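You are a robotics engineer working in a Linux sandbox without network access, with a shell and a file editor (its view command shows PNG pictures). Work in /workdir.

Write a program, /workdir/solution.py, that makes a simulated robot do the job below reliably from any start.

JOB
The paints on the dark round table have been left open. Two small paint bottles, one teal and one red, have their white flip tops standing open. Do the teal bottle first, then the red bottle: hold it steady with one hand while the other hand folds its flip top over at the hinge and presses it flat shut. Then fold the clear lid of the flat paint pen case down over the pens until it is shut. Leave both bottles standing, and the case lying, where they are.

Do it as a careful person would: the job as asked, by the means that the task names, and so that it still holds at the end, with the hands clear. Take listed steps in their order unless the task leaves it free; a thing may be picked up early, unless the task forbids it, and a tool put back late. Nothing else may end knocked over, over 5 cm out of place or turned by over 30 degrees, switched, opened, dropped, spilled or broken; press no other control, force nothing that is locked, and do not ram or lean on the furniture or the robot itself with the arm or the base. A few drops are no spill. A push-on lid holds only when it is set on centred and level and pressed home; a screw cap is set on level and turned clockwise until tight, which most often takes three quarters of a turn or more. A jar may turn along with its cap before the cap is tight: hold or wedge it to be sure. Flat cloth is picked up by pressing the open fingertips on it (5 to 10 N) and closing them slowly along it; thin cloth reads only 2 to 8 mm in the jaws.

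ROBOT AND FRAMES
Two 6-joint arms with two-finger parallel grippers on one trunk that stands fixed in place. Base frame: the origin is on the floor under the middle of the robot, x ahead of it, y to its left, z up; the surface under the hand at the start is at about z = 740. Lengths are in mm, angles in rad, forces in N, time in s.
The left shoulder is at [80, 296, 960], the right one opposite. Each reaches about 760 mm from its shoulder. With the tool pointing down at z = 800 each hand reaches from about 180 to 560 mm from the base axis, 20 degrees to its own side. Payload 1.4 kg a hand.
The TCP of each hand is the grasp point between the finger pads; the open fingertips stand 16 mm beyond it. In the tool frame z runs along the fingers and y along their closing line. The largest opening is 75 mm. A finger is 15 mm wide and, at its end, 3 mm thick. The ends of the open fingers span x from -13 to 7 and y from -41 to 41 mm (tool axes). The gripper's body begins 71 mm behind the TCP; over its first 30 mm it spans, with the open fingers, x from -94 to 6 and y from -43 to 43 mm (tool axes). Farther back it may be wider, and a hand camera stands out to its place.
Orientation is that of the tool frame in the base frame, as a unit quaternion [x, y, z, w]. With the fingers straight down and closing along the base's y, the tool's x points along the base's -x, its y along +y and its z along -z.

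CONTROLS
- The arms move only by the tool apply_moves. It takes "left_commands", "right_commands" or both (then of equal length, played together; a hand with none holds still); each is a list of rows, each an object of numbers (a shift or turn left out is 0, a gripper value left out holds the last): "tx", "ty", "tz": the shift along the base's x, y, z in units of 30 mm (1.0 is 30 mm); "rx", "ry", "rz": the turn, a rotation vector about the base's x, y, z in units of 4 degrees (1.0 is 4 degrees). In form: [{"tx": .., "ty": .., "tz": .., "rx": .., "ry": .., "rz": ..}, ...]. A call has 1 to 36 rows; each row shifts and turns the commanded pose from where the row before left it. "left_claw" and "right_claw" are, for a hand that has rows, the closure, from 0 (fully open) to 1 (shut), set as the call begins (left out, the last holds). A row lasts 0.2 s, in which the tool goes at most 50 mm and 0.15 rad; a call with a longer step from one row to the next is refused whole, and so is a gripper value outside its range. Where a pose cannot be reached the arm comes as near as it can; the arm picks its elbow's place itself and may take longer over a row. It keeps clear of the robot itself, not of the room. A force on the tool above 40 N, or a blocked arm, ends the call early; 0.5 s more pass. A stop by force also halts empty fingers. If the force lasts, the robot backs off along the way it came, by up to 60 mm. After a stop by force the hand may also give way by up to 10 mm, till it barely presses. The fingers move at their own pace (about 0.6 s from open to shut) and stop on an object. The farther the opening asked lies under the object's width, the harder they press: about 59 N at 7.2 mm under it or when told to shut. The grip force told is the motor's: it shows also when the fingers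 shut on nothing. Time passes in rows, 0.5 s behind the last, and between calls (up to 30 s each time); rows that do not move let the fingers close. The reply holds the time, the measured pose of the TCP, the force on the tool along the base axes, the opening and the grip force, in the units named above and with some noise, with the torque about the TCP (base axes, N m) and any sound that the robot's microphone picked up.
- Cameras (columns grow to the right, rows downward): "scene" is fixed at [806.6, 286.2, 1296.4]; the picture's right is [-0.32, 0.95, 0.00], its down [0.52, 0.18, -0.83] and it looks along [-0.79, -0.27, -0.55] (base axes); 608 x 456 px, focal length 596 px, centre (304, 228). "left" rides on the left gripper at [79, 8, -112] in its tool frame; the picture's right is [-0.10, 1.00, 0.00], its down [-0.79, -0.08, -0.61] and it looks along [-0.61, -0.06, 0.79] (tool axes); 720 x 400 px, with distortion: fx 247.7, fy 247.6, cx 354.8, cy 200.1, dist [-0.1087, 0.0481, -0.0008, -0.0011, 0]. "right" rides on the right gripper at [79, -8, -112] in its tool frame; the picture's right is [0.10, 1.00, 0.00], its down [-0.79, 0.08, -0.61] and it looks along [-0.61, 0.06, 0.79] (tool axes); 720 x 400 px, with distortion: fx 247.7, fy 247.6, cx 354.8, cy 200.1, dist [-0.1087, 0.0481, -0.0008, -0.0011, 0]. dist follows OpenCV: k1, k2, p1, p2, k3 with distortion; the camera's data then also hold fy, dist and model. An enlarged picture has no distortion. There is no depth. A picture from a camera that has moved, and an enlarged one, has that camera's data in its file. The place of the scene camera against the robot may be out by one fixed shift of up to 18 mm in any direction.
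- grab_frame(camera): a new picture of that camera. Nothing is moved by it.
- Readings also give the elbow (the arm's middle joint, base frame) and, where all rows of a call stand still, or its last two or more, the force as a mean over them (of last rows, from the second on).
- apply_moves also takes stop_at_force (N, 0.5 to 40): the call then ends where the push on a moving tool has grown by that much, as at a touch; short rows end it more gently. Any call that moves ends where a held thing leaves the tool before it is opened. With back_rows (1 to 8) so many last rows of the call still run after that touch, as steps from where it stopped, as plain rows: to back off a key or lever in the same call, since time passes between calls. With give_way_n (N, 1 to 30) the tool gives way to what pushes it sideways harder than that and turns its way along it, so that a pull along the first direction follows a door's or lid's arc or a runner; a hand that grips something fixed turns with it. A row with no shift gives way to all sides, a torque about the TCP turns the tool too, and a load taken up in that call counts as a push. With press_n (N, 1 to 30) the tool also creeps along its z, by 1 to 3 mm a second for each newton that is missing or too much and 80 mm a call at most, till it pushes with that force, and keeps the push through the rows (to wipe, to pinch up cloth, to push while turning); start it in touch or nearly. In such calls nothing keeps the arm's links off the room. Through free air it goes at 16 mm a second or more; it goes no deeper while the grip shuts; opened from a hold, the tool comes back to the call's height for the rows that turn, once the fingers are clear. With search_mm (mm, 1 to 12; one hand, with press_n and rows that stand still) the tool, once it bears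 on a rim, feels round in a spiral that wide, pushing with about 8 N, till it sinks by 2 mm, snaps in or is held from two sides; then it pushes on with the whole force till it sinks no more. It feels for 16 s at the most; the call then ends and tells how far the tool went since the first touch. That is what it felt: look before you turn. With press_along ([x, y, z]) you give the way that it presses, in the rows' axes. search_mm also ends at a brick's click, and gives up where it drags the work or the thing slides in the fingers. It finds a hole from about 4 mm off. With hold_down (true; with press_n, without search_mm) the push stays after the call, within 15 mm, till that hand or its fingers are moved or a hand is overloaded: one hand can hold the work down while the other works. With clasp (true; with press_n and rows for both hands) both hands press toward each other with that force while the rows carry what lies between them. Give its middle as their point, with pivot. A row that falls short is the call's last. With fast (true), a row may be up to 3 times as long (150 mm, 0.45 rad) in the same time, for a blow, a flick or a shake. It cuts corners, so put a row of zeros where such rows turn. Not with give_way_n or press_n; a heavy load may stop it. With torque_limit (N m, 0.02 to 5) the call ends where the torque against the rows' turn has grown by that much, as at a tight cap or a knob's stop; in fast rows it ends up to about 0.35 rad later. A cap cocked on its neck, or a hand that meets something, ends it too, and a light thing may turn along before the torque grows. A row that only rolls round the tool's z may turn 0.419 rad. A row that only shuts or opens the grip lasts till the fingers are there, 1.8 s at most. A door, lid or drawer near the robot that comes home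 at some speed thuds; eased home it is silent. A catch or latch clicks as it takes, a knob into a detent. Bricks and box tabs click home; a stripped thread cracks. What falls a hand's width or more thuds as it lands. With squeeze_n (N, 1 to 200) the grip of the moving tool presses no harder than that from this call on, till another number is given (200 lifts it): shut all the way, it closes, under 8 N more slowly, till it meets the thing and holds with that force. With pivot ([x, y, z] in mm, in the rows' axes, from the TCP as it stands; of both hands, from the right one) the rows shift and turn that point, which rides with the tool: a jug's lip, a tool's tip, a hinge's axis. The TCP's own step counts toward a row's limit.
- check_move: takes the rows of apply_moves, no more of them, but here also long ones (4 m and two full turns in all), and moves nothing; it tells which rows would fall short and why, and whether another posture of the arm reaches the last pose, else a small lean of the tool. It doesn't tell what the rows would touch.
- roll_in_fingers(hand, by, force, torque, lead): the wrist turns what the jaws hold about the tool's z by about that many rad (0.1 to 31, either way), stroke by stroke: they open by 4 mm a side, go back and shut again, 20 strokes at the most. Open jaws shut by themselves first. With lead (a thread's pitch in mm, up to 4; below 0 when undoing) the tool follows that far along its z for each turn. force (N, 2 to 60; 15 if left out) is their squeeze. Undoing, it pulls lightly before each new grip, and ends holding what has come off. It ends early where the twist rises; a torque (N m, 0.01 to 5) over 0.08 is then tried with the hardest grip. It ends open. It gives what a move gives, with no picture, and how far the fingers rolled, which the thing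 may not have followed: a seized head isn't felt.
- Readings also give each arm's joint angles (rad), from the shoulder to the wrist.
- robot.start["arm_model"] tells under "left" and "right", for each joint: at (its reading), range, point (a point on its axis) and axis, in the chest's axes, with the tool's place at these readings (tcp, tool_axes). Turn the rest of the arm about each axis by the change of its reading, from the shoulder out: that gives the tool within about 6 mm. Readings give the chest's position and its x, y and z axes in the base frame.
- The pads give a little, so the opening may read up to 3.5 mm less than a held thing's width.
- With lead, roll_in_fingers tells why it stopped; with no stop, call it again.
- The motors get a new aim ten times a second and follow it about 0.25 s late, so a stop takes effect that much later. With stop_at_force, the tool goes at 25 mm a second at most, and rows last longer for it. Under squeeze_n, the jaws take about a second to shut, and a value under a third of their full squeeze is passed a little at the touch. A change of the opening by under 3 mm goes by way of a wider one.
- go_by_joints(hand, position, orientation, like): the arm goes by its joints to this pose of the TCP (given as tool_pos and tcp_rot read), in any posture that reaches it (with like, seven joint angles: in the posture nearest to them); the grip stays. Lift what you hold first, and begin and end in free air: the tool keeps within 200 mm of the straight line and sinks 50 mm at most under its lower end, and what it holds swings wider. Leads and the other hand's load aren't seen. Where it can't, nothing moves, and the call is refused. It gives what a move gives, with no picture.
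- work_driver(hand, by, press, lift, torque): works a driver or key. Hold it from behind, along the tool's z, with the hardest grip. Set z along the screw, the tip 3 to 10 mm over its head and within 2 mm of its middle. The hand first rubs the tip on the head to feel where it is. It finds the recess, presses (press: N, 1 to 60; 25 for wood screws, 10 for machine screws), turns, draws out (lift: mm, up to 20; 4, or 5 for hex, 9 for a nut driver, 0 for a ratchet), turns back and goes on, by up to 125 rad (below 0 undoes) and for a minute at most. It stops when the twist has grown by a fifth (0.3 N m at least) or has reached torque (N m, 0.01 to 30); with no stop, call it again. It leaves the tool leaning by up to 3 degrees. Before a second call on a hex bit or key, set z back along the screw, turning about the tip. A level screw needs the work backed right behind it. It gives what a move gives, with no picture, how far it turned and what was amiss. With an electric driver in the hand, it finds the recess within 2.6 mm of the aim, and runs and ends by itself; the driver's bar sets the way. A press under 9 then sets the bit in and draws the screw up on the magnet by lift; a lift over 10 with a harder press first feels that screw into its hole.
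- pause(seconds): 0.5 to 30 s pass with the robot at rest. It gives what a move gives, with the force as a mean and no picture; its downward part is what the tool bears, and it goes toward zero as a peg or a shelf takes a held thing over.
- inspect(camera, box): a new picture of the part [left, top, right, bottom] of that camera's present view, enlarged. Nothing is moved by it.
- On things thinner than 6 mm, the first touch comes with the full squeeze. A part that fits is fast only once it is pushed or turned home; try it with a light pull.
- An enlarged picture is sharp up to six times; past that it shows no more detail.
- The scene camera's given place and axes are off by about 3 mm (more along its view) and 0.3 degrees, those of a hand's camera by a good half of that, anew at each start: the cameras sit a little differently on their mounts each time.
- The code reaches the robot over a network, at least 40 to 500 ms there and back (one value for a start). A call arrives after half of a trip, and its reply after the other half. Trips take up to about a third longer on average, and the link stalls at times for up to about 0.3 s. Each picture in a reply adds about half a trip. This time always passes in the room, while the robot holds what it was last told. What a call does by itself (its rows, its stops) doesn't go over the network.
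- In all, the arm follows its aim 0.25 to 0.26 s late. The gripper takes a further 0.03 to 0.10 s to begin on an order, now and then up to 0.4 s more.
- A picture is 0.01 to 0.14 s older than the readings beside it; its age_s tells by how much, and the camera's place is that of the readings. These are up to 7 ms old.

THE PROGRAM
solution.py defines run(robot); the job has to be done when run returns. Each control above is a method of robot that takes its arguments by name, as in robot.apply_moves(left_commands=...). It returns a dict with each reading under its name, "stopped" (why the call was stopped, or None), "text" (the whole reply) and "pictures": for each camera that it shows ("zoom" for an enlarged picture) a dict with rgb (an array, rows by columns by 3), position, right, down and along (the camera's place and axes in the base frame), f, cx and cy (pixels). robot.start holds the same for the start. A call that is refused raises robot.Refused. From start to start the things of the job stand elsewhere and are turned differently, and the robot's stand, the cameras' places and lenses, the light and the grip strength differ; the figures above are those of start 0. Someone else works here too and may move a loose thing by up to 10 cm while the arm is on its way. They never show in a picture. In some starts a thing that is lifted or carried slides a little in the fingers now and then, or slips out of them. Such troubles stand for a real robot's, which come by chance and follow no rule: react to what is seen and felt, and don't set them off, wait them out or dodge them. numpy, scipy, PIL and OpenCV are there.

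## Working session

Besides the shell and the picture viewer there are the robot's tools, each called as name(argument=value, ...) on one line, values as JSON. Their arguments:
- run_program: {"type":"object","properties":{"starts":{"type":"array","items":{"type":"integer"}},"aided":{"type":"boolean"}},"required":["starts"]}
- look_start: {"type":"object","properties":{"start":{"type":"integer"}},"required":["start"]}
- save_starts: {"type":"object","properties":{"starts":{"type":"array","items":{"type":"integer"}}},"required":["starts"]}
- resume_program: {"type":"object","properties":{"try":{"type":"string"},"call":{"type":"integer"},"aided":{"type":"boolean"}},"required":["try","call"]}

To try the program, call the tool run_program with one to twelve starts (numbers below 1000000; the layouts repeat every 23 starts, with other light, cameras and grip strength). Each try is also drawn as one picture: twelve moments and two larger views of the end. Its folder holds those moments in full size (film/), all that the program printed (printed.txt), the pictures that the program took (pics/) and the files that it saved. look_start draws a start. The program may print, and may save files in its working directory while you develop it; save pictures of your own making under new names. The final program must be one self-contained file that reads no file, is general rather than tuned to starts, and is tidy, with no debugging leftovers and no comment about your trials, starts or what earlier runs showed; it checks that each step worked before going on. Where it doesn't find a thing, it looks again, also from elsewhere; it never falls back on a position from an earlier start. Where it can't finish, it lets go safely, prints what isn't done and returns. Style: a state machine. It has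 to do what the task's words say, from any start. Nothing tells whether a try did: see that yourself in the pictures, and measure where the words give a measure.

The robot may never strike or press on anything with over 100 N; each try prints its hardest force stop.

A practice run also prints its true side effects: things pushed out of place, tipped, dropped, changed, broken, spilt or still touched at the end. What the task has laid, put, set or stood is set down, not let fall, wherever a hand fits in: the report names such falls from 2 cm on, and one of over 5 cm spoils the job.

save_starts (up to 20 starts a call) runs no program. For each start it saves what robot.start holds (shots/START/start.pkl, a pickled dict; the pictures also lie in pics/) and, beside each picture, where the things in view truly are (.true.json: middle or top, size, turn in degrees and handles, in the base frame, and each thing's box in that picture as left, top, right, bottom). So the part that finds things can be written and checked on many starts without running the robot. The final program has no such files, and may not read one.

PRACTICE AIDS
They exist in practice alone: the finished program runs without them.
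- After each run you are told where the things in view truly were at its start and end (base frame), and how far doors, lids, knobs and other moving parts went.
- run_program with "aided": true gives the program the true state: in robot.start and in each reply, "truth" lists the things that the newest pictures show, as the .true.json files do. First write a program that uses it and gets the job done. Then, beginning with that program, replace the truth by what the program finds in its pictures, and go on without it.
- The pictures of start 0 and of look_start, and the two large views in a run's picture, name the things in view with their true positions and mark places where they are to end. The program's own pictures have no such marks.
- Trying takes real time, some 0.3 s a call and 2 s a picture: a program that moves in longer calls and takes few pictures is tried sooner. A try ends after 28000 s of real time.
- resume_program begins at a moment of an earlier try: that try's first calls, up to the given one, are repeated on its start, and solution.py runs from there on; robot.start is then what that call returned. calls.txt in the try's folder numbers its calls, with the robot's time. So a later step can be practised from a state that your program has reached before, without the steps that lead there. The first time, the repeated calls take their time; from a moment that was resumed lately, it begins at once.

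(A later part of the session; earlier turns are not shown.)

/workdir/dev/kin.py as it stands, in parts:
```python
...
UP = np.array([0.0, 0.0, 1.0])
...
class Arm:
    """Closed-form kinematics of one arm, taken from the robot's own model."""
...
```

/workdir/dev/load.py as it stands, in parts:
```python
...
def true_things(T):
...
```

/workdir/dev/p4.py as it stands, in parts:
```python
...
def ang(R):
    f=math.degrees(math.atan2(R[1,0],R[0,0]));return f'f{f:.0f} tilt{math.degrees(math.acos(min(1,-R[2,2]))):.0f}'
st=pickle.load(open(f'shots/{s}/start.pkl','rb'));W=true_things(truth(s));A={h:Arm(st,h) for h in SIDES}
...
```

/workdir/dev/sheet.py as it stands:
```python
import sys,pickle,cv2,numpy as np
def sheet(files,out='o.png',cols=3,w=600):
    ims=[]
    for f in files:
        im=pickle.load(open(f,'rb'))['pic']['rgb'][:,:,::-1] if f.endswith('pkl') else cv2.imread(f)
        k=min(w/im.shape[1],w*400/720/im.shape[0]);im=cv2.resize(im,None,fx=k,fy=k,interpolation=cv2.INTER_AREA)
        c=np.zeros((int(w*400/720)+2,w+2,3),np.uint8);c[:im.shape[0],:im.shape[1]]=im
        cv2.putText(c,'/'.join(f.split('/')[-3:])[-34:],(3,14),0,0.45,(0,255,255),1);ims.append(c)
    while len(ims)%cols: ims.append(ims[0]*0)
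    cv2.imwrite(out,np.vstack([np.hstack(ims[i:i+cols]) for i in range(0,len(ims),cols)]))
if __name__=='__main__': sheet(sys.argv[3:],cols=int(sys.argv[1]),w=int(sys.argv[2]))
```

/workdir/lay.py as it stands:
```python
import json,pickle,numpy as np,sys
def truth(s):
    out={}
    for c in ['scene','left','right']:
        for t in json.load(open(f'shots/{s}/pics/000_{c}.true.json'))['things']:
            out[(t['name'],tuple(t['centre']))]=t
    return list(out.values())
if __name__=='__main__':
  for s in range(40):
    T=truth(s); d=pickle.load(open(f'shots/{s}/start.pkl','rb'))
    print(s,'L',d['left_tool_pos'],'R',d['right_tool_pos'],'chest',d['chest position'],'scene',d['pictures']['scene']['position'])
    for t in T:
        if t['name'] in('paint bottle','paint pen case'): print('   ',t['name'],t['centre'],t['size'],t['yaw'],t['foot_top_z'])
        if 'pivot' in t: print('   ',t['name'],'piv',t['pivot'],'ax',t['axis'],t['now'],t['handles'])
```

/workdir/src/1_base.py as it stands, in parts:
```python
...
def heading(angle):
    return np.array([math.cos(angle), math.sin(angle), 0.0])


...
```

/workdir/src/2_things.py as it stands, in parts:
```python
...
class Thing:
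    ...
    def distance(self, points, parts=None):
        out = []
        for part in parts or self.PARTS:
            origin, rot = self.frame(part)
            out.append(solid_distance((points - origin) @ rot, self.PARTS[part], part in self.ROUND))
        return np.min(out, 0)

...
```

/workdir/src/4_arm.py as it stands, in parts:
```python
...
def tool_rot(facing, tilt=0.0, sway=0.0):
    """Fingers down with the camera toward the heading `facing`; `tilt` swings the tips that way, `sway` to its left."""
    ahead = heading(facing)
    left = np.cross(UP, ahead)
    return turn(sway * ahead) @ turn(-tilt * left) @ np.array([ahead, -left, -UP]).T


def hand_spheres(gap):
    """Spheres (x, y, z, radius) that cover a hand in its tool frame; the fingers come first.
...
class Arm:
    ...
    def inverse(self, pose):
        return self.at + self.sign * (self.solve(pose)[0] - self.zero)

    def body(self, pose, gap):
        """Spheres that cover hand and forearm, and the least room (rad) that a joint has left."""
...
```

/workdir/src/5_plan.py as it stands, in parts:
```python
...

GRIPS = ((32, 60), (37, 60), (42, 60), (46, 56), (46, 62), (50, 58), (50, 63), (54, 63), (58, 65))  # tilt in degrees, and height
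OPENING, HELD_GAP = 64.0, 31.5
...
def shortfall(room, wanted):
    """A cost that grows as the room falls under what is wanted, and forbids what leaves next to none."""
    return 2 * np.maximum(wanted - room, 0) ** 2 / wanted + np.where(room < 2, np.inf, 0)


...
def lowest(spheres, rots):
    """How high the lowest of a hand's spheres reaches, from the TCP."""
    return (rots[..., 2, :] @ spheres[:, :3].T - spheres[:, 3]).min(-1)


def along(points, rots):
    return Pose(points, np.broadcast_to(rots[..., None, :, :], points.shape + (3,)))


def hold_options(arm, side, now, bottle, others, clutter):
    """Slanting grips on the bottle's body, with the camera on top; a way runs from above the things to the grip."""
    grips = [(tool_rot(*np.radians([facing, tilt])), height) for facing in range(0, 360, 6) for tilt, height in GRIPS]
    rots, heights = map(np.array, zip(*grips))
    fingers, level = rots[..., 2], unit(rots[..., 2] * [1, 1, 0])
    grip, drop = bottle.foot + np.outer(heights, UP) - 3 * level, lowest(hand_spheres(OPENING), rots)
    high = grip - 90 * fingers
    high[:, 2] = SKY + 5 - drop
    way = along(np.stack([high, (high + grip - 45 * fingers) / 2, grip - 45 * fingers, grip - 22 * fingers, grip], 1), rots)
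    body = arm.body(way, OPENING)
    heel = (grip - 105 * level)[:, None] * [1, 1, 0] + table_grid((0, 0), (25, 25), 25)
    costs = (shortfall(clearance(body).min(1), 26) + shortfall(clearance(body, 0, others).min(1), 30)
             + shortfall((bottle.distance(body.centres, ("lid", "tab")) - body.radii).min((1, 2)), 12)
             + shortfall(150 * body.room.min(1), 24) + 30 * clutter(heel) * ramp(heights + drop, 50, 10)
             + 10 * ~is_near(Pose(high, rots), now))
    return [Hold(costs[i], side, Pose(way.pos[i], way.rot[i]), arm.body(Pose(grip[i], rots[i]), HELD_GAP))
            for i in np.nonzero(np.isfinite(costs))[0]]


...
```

```bash
cd /workdir
cat > /tmp/t.py <<'E'
exec(open('/workdir/dev/load.py').read())
s=20
st=pickle.load(open(f'shots/{s}/start.pkl','rb'));W=true_things(truth(s));A={h:Arm(st,h) for h in SIDES}
b=W['teal'];a=A['right'];print(a.lengths,a.wrist,a.range)
for tilt,h in((25,60),(32,60),(37,60),(42,60),(46,62),(50,63)):
  for f in range(0,131,18):
    R=tool_rot(*np.radians([f,tilt]));g=b.foot+h*UP-3*heading(math.radians(f));hi=g-90*R[:,2];hi[2]=SKY+5-lowest(hand_spheres(64),R)
    way=along(np.array([hi,g-45*R[:,2],g]),R);B=a.body(way,64);d=W['case'].distance(B.centres)-B.radii
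    print(tilt,f,'room',B.room.round(2),'case',d.min(1).round(),d.argmin(1),'lid',(b.distance(B.centres,('lid','tab'))-B.radii).min().round(),a.inverse(way)[[0,2]].round(2).tolist())
E
python /tmp/t.py
```

```text
[263.95173899 252.27062869  74.0609825 ] [-4.40548051e+01  2.85009130e-02 -1.66320880e+02] [[-2.58309  3.01942]
 [-1.53589  2.05949]
 [ 0.03491  3.05433]
 [-1.53589  1.53589]
 [ 0.03491  3.10669]
 [-2.05949  2.05949]]
25 0 room [-0.1  -0.06 -0.07] case [120.  70.  35.] [3 3 9] lid 10.0 [[1.2, 1.3, 0.24, 1.43, 1.98, -1.97], [1.14, 1.43, 0.36, 1.16, 1.96, -2.04]]
25 18 room [-0.29 -0.32 -0.35] case [102.  71.  39.] [45  3  9] lid 11.0 [[1.15, 0.86, 1.09, 0.88, 1.89, -2.35], [1.1, 1.1, 1.02, 0.7, 1.87, -2.41]]
25 36 room [-0.67 -0.69 -0.7 ] case [78. 51. 38.] [45 45 45] lid 15.0 [[1.07, 0.71, 1.37, 0.66, 1.75, -2.73], [1.04, 0.99, 1.25, 0.5, 1.74, -2.76]]
25 54 room [-1.05 -1.06 -1.06] case [68. 32. 23.] [45 45 45] lid 21.0 [[0.97, 0.66, 1.47, 0.58, 1.58, -3.11], [0.97, 0.95, 1.33, 0.42, 1.58, -3.12]]
25 72 room [-0.73 -0.74 -0.76] case [65. 27. 21.] [45 45 55] lid 26.0 [[0.87, 0.7, 1.4, 0.64, 1.41, 2.79], [0.9, 0.98, 1.27, 0.48, 1.42, 2.82]]
25 90 room [-0.35 -0.37 -0.4 ] case [68. 36. 26.] [44 53 66] lid 32.0 [[0.79, 0.84, 1.15, 0.84, 1.27, 2.41], [0.84, 1.08, 1.07, 0.66, 1.28, 2.46]]
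25 108 room [-0.03 -0.   -0.04] case [65. 26. 20.] [44 44 44] lid 33.0 [[0.74, 1.16, 0.52, 1.27, 1.17, 2.03], [0.8, 1.32, 0.57, 1.04, 1.19, 2.1]]
25 126 room [-0.58 -0.49 -0.45] case [80. 42. 30.] [44 44 44] lid 28.0 [[0.71, 1.33, 0.24, 1.54, 1.14, 1.66], [0.78, 1.49, 0.24, 1.34, 1.14, 1.74]]
32 0 room [0.04 0.06 0.02] case [120.  67.  34.] [3 3 9] lid 14.0 [[1.25, 1.12, 0.67, 1.16, 2.1, -1.95], [1.16, 1.3, 0.67, 0.93, 2.08, -2.04]]
32 18 room [-0.29 -0.32 -0.36] case [93. 68. 36.] [45  3 45] lid 15.0 [[1.19, 0.78, 1.31, 0.67, 1.99, -2.35], [1.12, 1.05, 1.19, 0.49, 1.96, -2.42]]
32 36 room [-0.68 -0.7  -0.72] case [64. 40. 31.] [45 45 45] lid 19.0 [[1.1, 0.62, 1.6, 0.41, 1.81, -2.74], [1.05, 0.94, 1.42, 0.26, 1.79, -2.78]]
32 54 room [-1.05 -1.06 -1.06] case [54. 20. 16.] [45 45 45] lid 25.0 [[0.98, 0.57, 1.7, 0.32, 1.59, -3.11], [0.97, 0.91, 1.5, 0.17, 1.59, -3.12]]
32 72 room [-0.73 -0.75 -0.77] case [52. 12. 11.] [45 45 55] lid 30.0 [[0.85, 0.61, 1.62, 0.39, 1.36, 2.79], [0.89, 0.93, 1.44, 0.24, 1.38, 2.83]]
32 90 room [-0.34 -0.38 -0.41] case [53. 18. 14.] [44 53 66] lid 35.0 [[0.75, 0.75, 1.36, 0.62, 1.17, 2.4], [0.82, 1.03, 1.23, 0.45, 1.2, 2.47]]
32 108 room [ 0.05  0.01 -0.04] case [52. 11. 11.] [44 44 51] lid 37.0 [[0.69, 1.04, 0.82, 1.06, 1.06, 2.01], [0.77, 1.25, 0.79, 0.84, 1.08, 2.1]]
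32 126 room [-0.54 -0.44 -0.42] case [72. 35. 26.] [44 44 44] lid 31.0 [[0.67, 1.35, 0.24, 1.52, 1.01, 1.62], [0.75, 1.51, 0.24, 1.31, 1.02, 1.72]]
37 0 room [0.12 0.07 0.01] case [120.  63.  27.] [45 45 45] lid 17.0 [[1.28, 1.07, 0.8, 1.05, 2.18, -1.94], [1.18, 1.27, 0.78, 0.81, 2.16, -2.05]]
37 18 room [-0.29 -0.33 -0.37] case [88. 63. 27.] [45 45 45] lid 18.0 [[1.22, 0.74, 1.43, 0.54, 2.06, -2.35], [1.13, 1.03, 1.28, 0.35, 2.03, -2.43]]
37 36 room [-0.68 -0.71 -0.73] case [57. 33. 26.] [45 45 45] lid 22.0 [[1.12, 0.58, 1.73, 0.25, 1.86, -2.74], [1.06, 0.93, 1.52, 0.09, 1.83, -2.79]]
37 54 room [-1.06 -1.06 -1.06] case [46. 12. 11.] [45 45 45] lid 27.0 [[0.98, 0.52, 1.83, 0.14, 1.59, -3.11], [0.97, 0.9, 1.6, -0.0, 1.59, -3.12]]
37 72 room [-0.74 -0.76 -0.78] case [45.  3.  6.] [45 55 55] lid 32.0 [[0.84, 0.56, 1.76, 0.22, 1.32, 2.8], [0.88, 0.92, 1.54, 0.07, 1.35, 2.84]]
37 90 room [-0.35 -0.39 -0.43] case [46.  6.  6.] [44 53 66] lid 37.0 [[0.73, 0.71, 1.48, 0.48, 1.1, 2.41], [0.81, 1.01, 1.33, 0.3, 1.14, 2.49]]
37 108 room [ 0.06  0.01 -0.05] case [46.  3.  6.] [44 44 51] lid 39.0 [[0.66, 1.0, 0.93, 0.96, 0.97, 2.0], [0.76, 1.22, 0.89, 0.72, 1.0, 2.11]]
37 126 room [-0.53 -0.42 -0.4 ] case [69. 33. 23.] [44 44 44] lid 34.0 [[0.64, 1.37, 0.24, 1.52, 0.93, 1.59], [0.74, 1.53, 0.24, 1.29, 0.93, 1.71]]
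42 0 room [ 0.13  0.06 -0.  ] case [120.  52.  18.] [45 45 45] lid 20.0 [[1.3, 1.04, 0.88, 0.99, 2.27, -1.93], [1.19, 1.26, 0.87, 0.7, 2.24, -2.06]]
42 18 room [-0.3  -0.35 -0.4 ] case [87. 52. 18.] [45 45 45] lid 21.0 [[1.24, 0.7, 1.52, 0.43, 2.14, -2.36], [1.15, 1.03, 1.36, 0.2, 2.09, -2.46]]
42 36 room [-0.69 -0.72 -0.74] case [55. 27. 18.] [45 45 45] lid 24.0 [[1.13, 0.53, 1.83, 0.11, 1.9, -2.75], [1.07, 0.93, 1.6, -0.07, 1.86, -2.8]]
42 54 room [-1.06 -1.06 -1.06] case [44.  5.  7.] [45 45 45] lid 30.0 [[0.98, 0.47, 1.95, -0.01, 1.59, -3.12], [0.97, 0.9, 1.68, -0.17, 1.59, -3.12]]
42 72 room [-0.75 -0.77 -0.79] case [46. -8.  1.] [45 55 55] lid 35.0 [[0.82, 0.52, 1.86, 0.08, 1.28, 2.81], [0.88, 0.92, 1.62, -0.1, 1.32, 2.85]]
42 90 room [-0.36 -0.41 -0.45] case [45. -4. -1.] [44 53 66] lid 39.0 [[0.7, 0.67, 1.58, 0.37, 1.03, 2.42], [0.79, 1.01, 1.41, 0.15, 1.08, 2.51]]
42 108 room [ 0.07  0.   -0.06] case [47. -5.  1.] [44 44 51] lid 40.0 [[0.63, 0.97, 1.01, 0.89, 0.88, 1.99], [0.74, 1.21, 0.97, 0.61, 0.92, 2.12]]
42 126 room [-0.54 -0.41 -0.38] case [71. 31. 21.] [44 44 44] lid 36.0 [[0.62, 1.37, 0.24, 1.54, 0.84, 1.55], [0.72, 1.56, 0.24, 1.26, 0.84, 1.69]]
46 0 room [ 0.14  0.06 -0.02] case [120.  45.  13.] [45 45 45] lid 21.0 [[1.32, 1.02, 0.93, 0.94, 2.34, -1.92], [1.21, 1.25, 0.92, 0.62, 2.31, -2.08]]
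46 18 room [-0.31 -0.37 -0.42] case [87. 44. 13.] [45 45 45] lid 22.0 [[1.26, 0.68, 1.59, 0.34, 2.2, -2.37], [1.16, 1.03, 1.42, 0.09, 2.14, -2.48]]
46 36 room [-0.71 -0.74 -0.76] case [54. 23. 13.] [45 45 45] lid 25.0 [[1.14, 0.51, 1.91, -0.01, 1.93, -2.77], [1.08, 0.93, 1.66, -0.2, 1.89, -2.82]]
46 54 room [-1.06 -1.06 -1.06] case [43.  1.  5.] [45 45 45] lid 30.0 [[0.98, 0.44, 2.03, -0.13, 1.6, -3.12], [0.97, 0.9, 1.74, -0.3, 1.59, -3.12]]
46 72 room [-0.76 -0.78 -0.81] case [ 46. -13.  -2.] [45 55 55] lid 34.0 [[0.81, 0.49, 1.94, -0.04, 1.25, 2.82], [0.87, 0.93, 1.68, -0.23, 1.3, 2.87]]
46 90 room [-0.37 -0.43 -0.47] case [ 45. -10.  -4.] [44 66 66] lid 38.0 [[0.68, 0.64, 1.65, 0.27, 0.98, 2.43], [0.79, 1.01, 1.46, 0.04, 1.04, 2.53]]
46 108 room [ 0.07 -0.01 -0.08] case [48. -9. -2.] [44 44 51] lid 40.0 [[0.61, 0.95, 1.07, 0.83, 0.81, 1.99], [0.73, 1.2, 1.03, 0.52, 0.85, 2.14]]
46 126 room [-0.55 -0.41 -0.38] case [72. 31. 19.] [44 44 44] lid 35.0 [[0.6, 1.38, 0.24, 1.55, 0.77, 1.53], [0.71, 1.57, 0.24, 1.25, 0.77, 1.69]]
50 0 room [ 0.14  0.05 -0.04] case [120.  36.   7.] [45 45 45] lid 22.0 [[1.34, 1.0, 0.98, 0.9, 2.41, -1.92], [1.21, 1.24, 0.97, 0.53, 2.37, -2.1]]
50 18 room [-0.33 -0.4  -0.45] case [86. 36.  7.] [45 45 45] lid 23.0 [[1.28, 0.66, 1.65, 0.24, 2.25, -2.39], [1.16, 1.03, 1.47, -0.03, 2.18, -2.51]]
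50 36 room [-0.72 -0.75 -0.78] case [54. 18.  7.] [45 45 45] lid 26.0 [[1.16, 0.48, 1.98, -0.12, 1.97, -2.78], [1.08, 0.95, 1.7, -0.33, 1.91, -2.84]]
50 54 room [-1.06 -1.06 -1.06] case [43. -4.  3.] [45 55 55] lid 30.0 [[0.98, 0.42, 2.1, -0.25, 1.6, -3.12], [0.97, 0.92, 1.78, -0.43, 1.59, -3.12]]
50 72 room [-0.77 -0.8  -0.82] case [ 47. -15.  -4.] [44 55 55] lid 35.0 [[0.8, 0.47, 2.01, -0.15, 1.22, 2.83], [0.87, 0.94, 1.72, -0.35, 1.27, 2.88]]
50 90 room [-0.39 -0.45 -0.5 ] case [ 45. -18.  -8.] [44 66 66] lid 39.0 [[0.66, 0.62, 1.71, 0.17, 0.92, 2.45], [0.78, 1.02, 1.51, -0.08, 0.99, 2.56]]
50 108 room [ 0.07 -0.02 -0.1 ] case [ 49. -13.  -4.] [44 44 51] lid 40.0 [[0.6, 0.93, 1.12, 0.78, 0.74, 1.99], [0.72, 1.2, 1.07, 0.43, 0.79, 2.16]]
50 126 room [-0.56 -0.41 -0.37] case [74. 30. 18.] [44 42 44] lid 36.0 [[0.58, 1.39, 0.24, 1.57, 0.7, 1.5], [0.7, 1.59, 0.24, 1.23, 0.7, 1.68]]
```

```bash
cd /workdir
python - <<'E'
s=open('/workdir/src/5_plan.py').read()
s=s.replace("GRIPS = ((32, 60), (37, 60), (42, 60), (46, 56), (46, 62), (50, 58), (50, 63), (54, 63), (58, 65))  # tilt in degrees, and height",
"# Grips as tilt (degrees) and height: with the camera on top, or, at some extra cost, underneath.\nGRIPS = ((37, 60), (42, 60), (46, 56), (46, 62), (50, 58), (50, 63), (54, 63), (58, 65), (-55, 54), (-60, 60), (-64, 65))")
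s=s.replace('''             + shortfall((bottle.distance(body.centres, ("lid", "tab")) - body.radii).min((1, 2)), 12)
''','''             + shortfall((lid_gaps - body.radii).min((1, 2)), 12) + 15 * (rots[:, 2, 0] < 0)
''')
s=s.replace('''    heel = (grip''','''    lid_gaps = np.min([bottle.but(lid=share * bottle.lid).distance(body.centres, ("lid", "tab"))
                       for share in (1, 0.6, 0.3, 0)], 0)
    heel = (grip''')
s=s.replace("Slanting grips on the bottle's body, with the camera on top;","Slanting grips on the bottle's body;")
open('/workdir/src/5_plan.py','w').write(s)
s=open('/workdir/dev/p4.py').read()
s=s.replace("return f'f{f:.0f} tilt","return f'{\"UP\" if R[2,0]>0 else \"DN\"} f{f:.0f} tilt").replace("[:6]","[:8]")
open('/workdir/dev/p4.py','w').write(s)
E
python dev/p4.py 20 teal; python dev/p4.py 1 red;python dev/p4.py 0 red
```

```text
case c[305. 110. 755.] lean[0. 0.] yaw 98.0 lid 120.0
teal c[403.7 196.9 837. ] lean[0. 0.] yaw -78.5 lid 110.0
red c[361.8 -69.9 837. ] lean[0. 0.] yaw -16.8 lid 110.0
left 126 [-162, -156, -150, -144, -138, -114, -108, -102, -96, -90, -84, -78, -72, -66, 30, 36, 42, 48, 54, 60, 66, 72, 78, 84, 90, 96, 102, 108, 114, 120, 126, 132, 138, 144, 150, 156, 162] pushes 65
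  103 UP f-90 tilt58 h65 c28 cl46 rm0.16; DN f131 tilt46 c76 sep4 at way2 57,72 rm0.20
  108 UP f-96 tilt54 h63 c26 cl47 rm0.10; DN f131 tilt46 c82 sep3 at way1 33,72 rm0.20
  117 UP f-84 tilt58 h65 c28 cl44 rm0.31; UP f-30 tilt42 c89 sep3 at way1 28,72 rm0.29
right 18 [-162, -156, -150, -144, -138, -78, -72, -66, 114] pushes 438
  72 DN f-72 tilt60 h60 c27 cl26 rm0.36; UP f-130 tilt33 c44 sep11 at way5 2,26 rm0.64
  76 DN f-72 tilt64 h65 c34 cl27 rm0.42; UP f-130 tilt33 c42 sep11 at way5 1,27 rm0.64
  80 DN f-72 tilt55 h54 c27 cl25 rm0.26; UP f-144 tilt49 c53 sep9 at way5 0,35 rm0.70
  88 DN f-66 tilt64 h65 c46 cl39 rm0.08; UP f-130 tilt33 c43 sep11 at way5 2,26 rm0.64
  90 DN f-78 tilt60 h60 c46 cl13 rm0.53; DN f-165 tilt48 c44 sep11 at way5 2,26 rm0.70
  93 DN f-78 tilt64 h65 c50 cl14 rm0.58; UP f-75 tilt24 c42 sep11 at way5 0,26 rm0.23
  95 DN f-66 tilt60 h60 c51 cl40 rm0.05; UP f-142 tilt38 c44 sep11 at way5 2,26 rm0.86
  105 DN f-78 tilt55 h54 c49 cl11 rm0.42; UP f-144 tilt49 c56 sep9 at way5 0,35 rm0.70
case c[305.  10. 755.] lean[0. 0.] yaw 98.0 lid 120.0
teal c[487.6 -56.7 837. ] lean[0. 0.] yaw 178.9 lid 110.0
red c[ 325.6 -161.2  837. ] lean[0. 0.] yaw 118.6 lid 110.0
left 8 [84, 90, 96, 102, 108] pushes 475
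  117 DN f96 tilt60 h60 c73 cl4 rm0.91; UP f172 tilt38 c45 sep11 at way5 0,26 rm0.55
  118 DN f102 tilt60 h60 c74 cl3 rm0.85; UP f160 tilt33 c45 sep11 at way5 0,26 rm0.40
  119 DN f96 tilt55 h54 c66 cl5 rm0.99; UP f174 tilt49 c53 sep8 at way5 1,34 rm0.55
  121 DN f90 tilt60 h60 c76 cl3 rm0.87; UP f165 tilt42 c45 sep11 at way5 3,27 rm0.48
  121 DN f102 tilt55 h54 c67 cl5 rm0.93; UP f174 tilt49 c55 sep8 at way5 1,34 rm0.55
  123 DN f90 tilt55 h54 c67 cl5 rm0.93; UP f174 tilt49 c56 sep7 at way5 9,35 rm0.55
  123 DN f108 tilt55 h54 c69 cl4 rm0.89; UP f-171 tilt49 c54 sep7 at way5 9,35 rm0.26
  127 DN f84 tilt55 h54 c72 cl3 rm0.83; UP f159 tilt49 c55 sep8 at way5 1,34 rm0.67
right 88 [-120, -114, -108, -102, -96, -90, -84, 72, 78, 84, 90, 96, 102, 108, 114, 120, 126, 132, 138] pushes 144
  102 UP f72 tilt54 h63 c25 cl48 rm0.10; UP f180 tilt36 c77 sep9 at way2 0,50 rm0.15
  104 UP f72 tilt58 h65 c36 cl48 rm0.09; UP f-150 tilt24 c68 sep7 at way2 46,72 rm0.23
  105 UP f78 tilt54 h63 c18 cl63 rm0.29; DN f154 tilt46 c87 sep7 at way2 0,50 rm0.33
  106 UP f78 tilt58 h65 c28 cl63 rm0.30; UP f180 tilt36 c79 sep8 at way2 1,37 rm0.15
  109 UP f72 tilt50 h58 c23 cl49 rm0.10; UP f-172 tilt38 c87 sep6 at way2 0,50 rm0.17
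  111 UP f72 tilt50 h63 c18 cl49 rm0.10; UP f-155 tilt27 c93 sep6 at way2 0,50 rm0.08
  114 UP f84 tilt58 h65 c28 cl70 rm0.47; UP f180 tilt36 c86 sep6 at way2 1,37 rm0.15
  114 UP f84 tilt54 h63 c18 cl72 rm0.47; UP f-155 tilt27 c95 sep5 at way2 1,37 rm0.08
case c[305. 110. 755.] lean[0. 0.] yaw 98.0 lid 120.0
teal c[430.  149.4 837. ] lean[0. 0.] yaw 90.0 lid 110.0
red c[320.8   8.4 837. ] lean[0. 0.] yaw 146.5 lid 110.0
left 0 [] pushes 371
right 66 [-102, -96, -90, -84, -78, -72, -66, -60, 102, 108, 114, 120, 126, 132] pushes 389
  78 UP f108 tilt50 h58 c28 cl16 rm0.25; UP f-135 tilt24 c49 sep12 at way2 2,37 rm0.29
  78 UP f102 tilt46 h56 c27 cl21 rm0.09; UP f-135 tilt24 c51 sep11 at way2 0,37 rm0.29
  78 UP f108 tilt46 h56 c21 cl18 rm0.24; UP f-135 tilt24 c57 sep9 at way2 2,37 rm0.29
  81 UP f102 tilt50 h58 c35 cl19 rm0.08; UP f-135 tilt24 c45 sep14 at way2 0,37 rm0.29
  85 UP f108 tilt54 h63 c38 cl13 rm0.25; UP f-135 tilt24 c48 sep13 at way2 2,37 rm0.29
  86 UP f108 tilt50 h63 c29 cl14 rm0.25; UP f-135 tilt24 c58 sep9 at way2 2,37 rm0.29
  88 UP f102 tilt50 h63 c35 cl17 rm0.08; UP f-135 tilt24 c53 sep11 at way2 0,37 rm0.29
  88 UP f114 tilt50 h58 c34 cl13 rm0.42; UP f-135 tilt24 c54 sep10 at way2 2,37 rm0.29
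```

```bash
cd /workdir; python - <<'E'
import pickle,glob,numpy as np
for f in sorted(glob.glob('runs/00[4678]*/*.pkl')):
    d=pickle.load(open(f,'rb'));p=d['pic'];print(f,p['rgb'].shape,round(p['f']),p['cx'],p['cy'],p.get('fy'),[k for k in p if k not in('rgb','f','cx','cy','position','right','down','along')])
E
cat runs/008_start22/printed.txt
```

```text
runs/004_start22/closed.pkl (400, 720, 3) 248 354.8 200.1 247.6 ['fy', 'dist', 'model', 'age_s']
runs/004_start22/closedz.pkl (399, 720, 3) 973 338.8 279.6 None ['age_s']
runs/004_start22/g0.pkl (456, 608, 3) 1246 559.4 218.9 None ['age_s']
runs/004_start22/g1.pkl (456, 608, 3) 1246 513.8 225.7 None ['age_s']
runs/004_start22/g2.pkl (456, 608, 3) 1246 513.8 225.7 None ['age_s']
runs/004_start22/g3.pkl (456, 608, 3) 1246 543.4 214.3 None ['age_s']
runs/006_start22/a0.pkl (399, 720, 3) 671 361.3 384.6 None ['age_s']
runs/006_start22/a1.pkl (399, 720, 3) 583 353.2 379.0 None ['age_s']
runs/006_start22/a2.pkl (399, 720, 3) 520 358.3 275.3 None ['age_s']
runs/006_start22/a3.pkl (399, 720, 3) 520 367.5 273.1 None ['age_s']
runs/006_start22/a4.pkl (399, 720, 3) 664 320.5 425.6 None ['age_s']
runs/006_start22/a5.pkl (399, 720, 3) 520 367.5 270.9 None ['age_s']
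runs/006_start22/a6.pkl (399, 720, 3) 520 367.5 270.9 None ['age_s']
runs/006_start22/a7.pkl (399, 720, 3) 679 367.4 288.5 None ['age_s']
runs/006_start22/a8.pkl (399, 720, 3) 520 369.9 275.4 None ['age_s']
runs/007_start22/c0.pkl (399, 720, 3) 424 350.7 364.2 None ['age_s']
runs/007_start22/c1.pkl (399, 720, 3) 364 225.6 317.7 None ['age_s']
runs/007_start22/c2_0.pkl (399, 720, 3) 277 405.6 236.1 None ['age_s']
runs/007_start22/c2_40.pkl (399, 720, 3) 278 371.2 250.3 None ['age_s']
runs/007_start22/c2_85.pkl (399, 720, 3) 281 314.7 252.6 None ['age_s']
runs/007_start22/c3.pkl (399, 720, 3) 423 350.8 353.1 None ['age_s']
runs/008_start22/s0.pkl (456, 608, 3) 2076 406.6 -288.8 None ['age_s']
runs/008_start22/s1.pkl (456, 608, 3) 2076 1045.0 -174.8 None ['age_s']
runs/008_start22/s2.pkl (399, 720, 3) 423 358.3 380.6 None ['age_s']
runs/008_start22/s3.pkl (399, 720, 3) 421 429.1 336.8 None ['age_s']
room [0.75518956]
right t 6.3 cmd [ 330. -170.  930.] err [-0.4  0.5 -1. ] [0.1 0.5 0.1] F [-0.6, -1.8, -0.5] gap 74.8
room [0.84274461]
left t 13.3 cmd [400. 130. 890.] err [0.4 2.5 0. ] [0.4 0.1 0.3] F [6.8, -1.0, 1.6] gap 75.1
```

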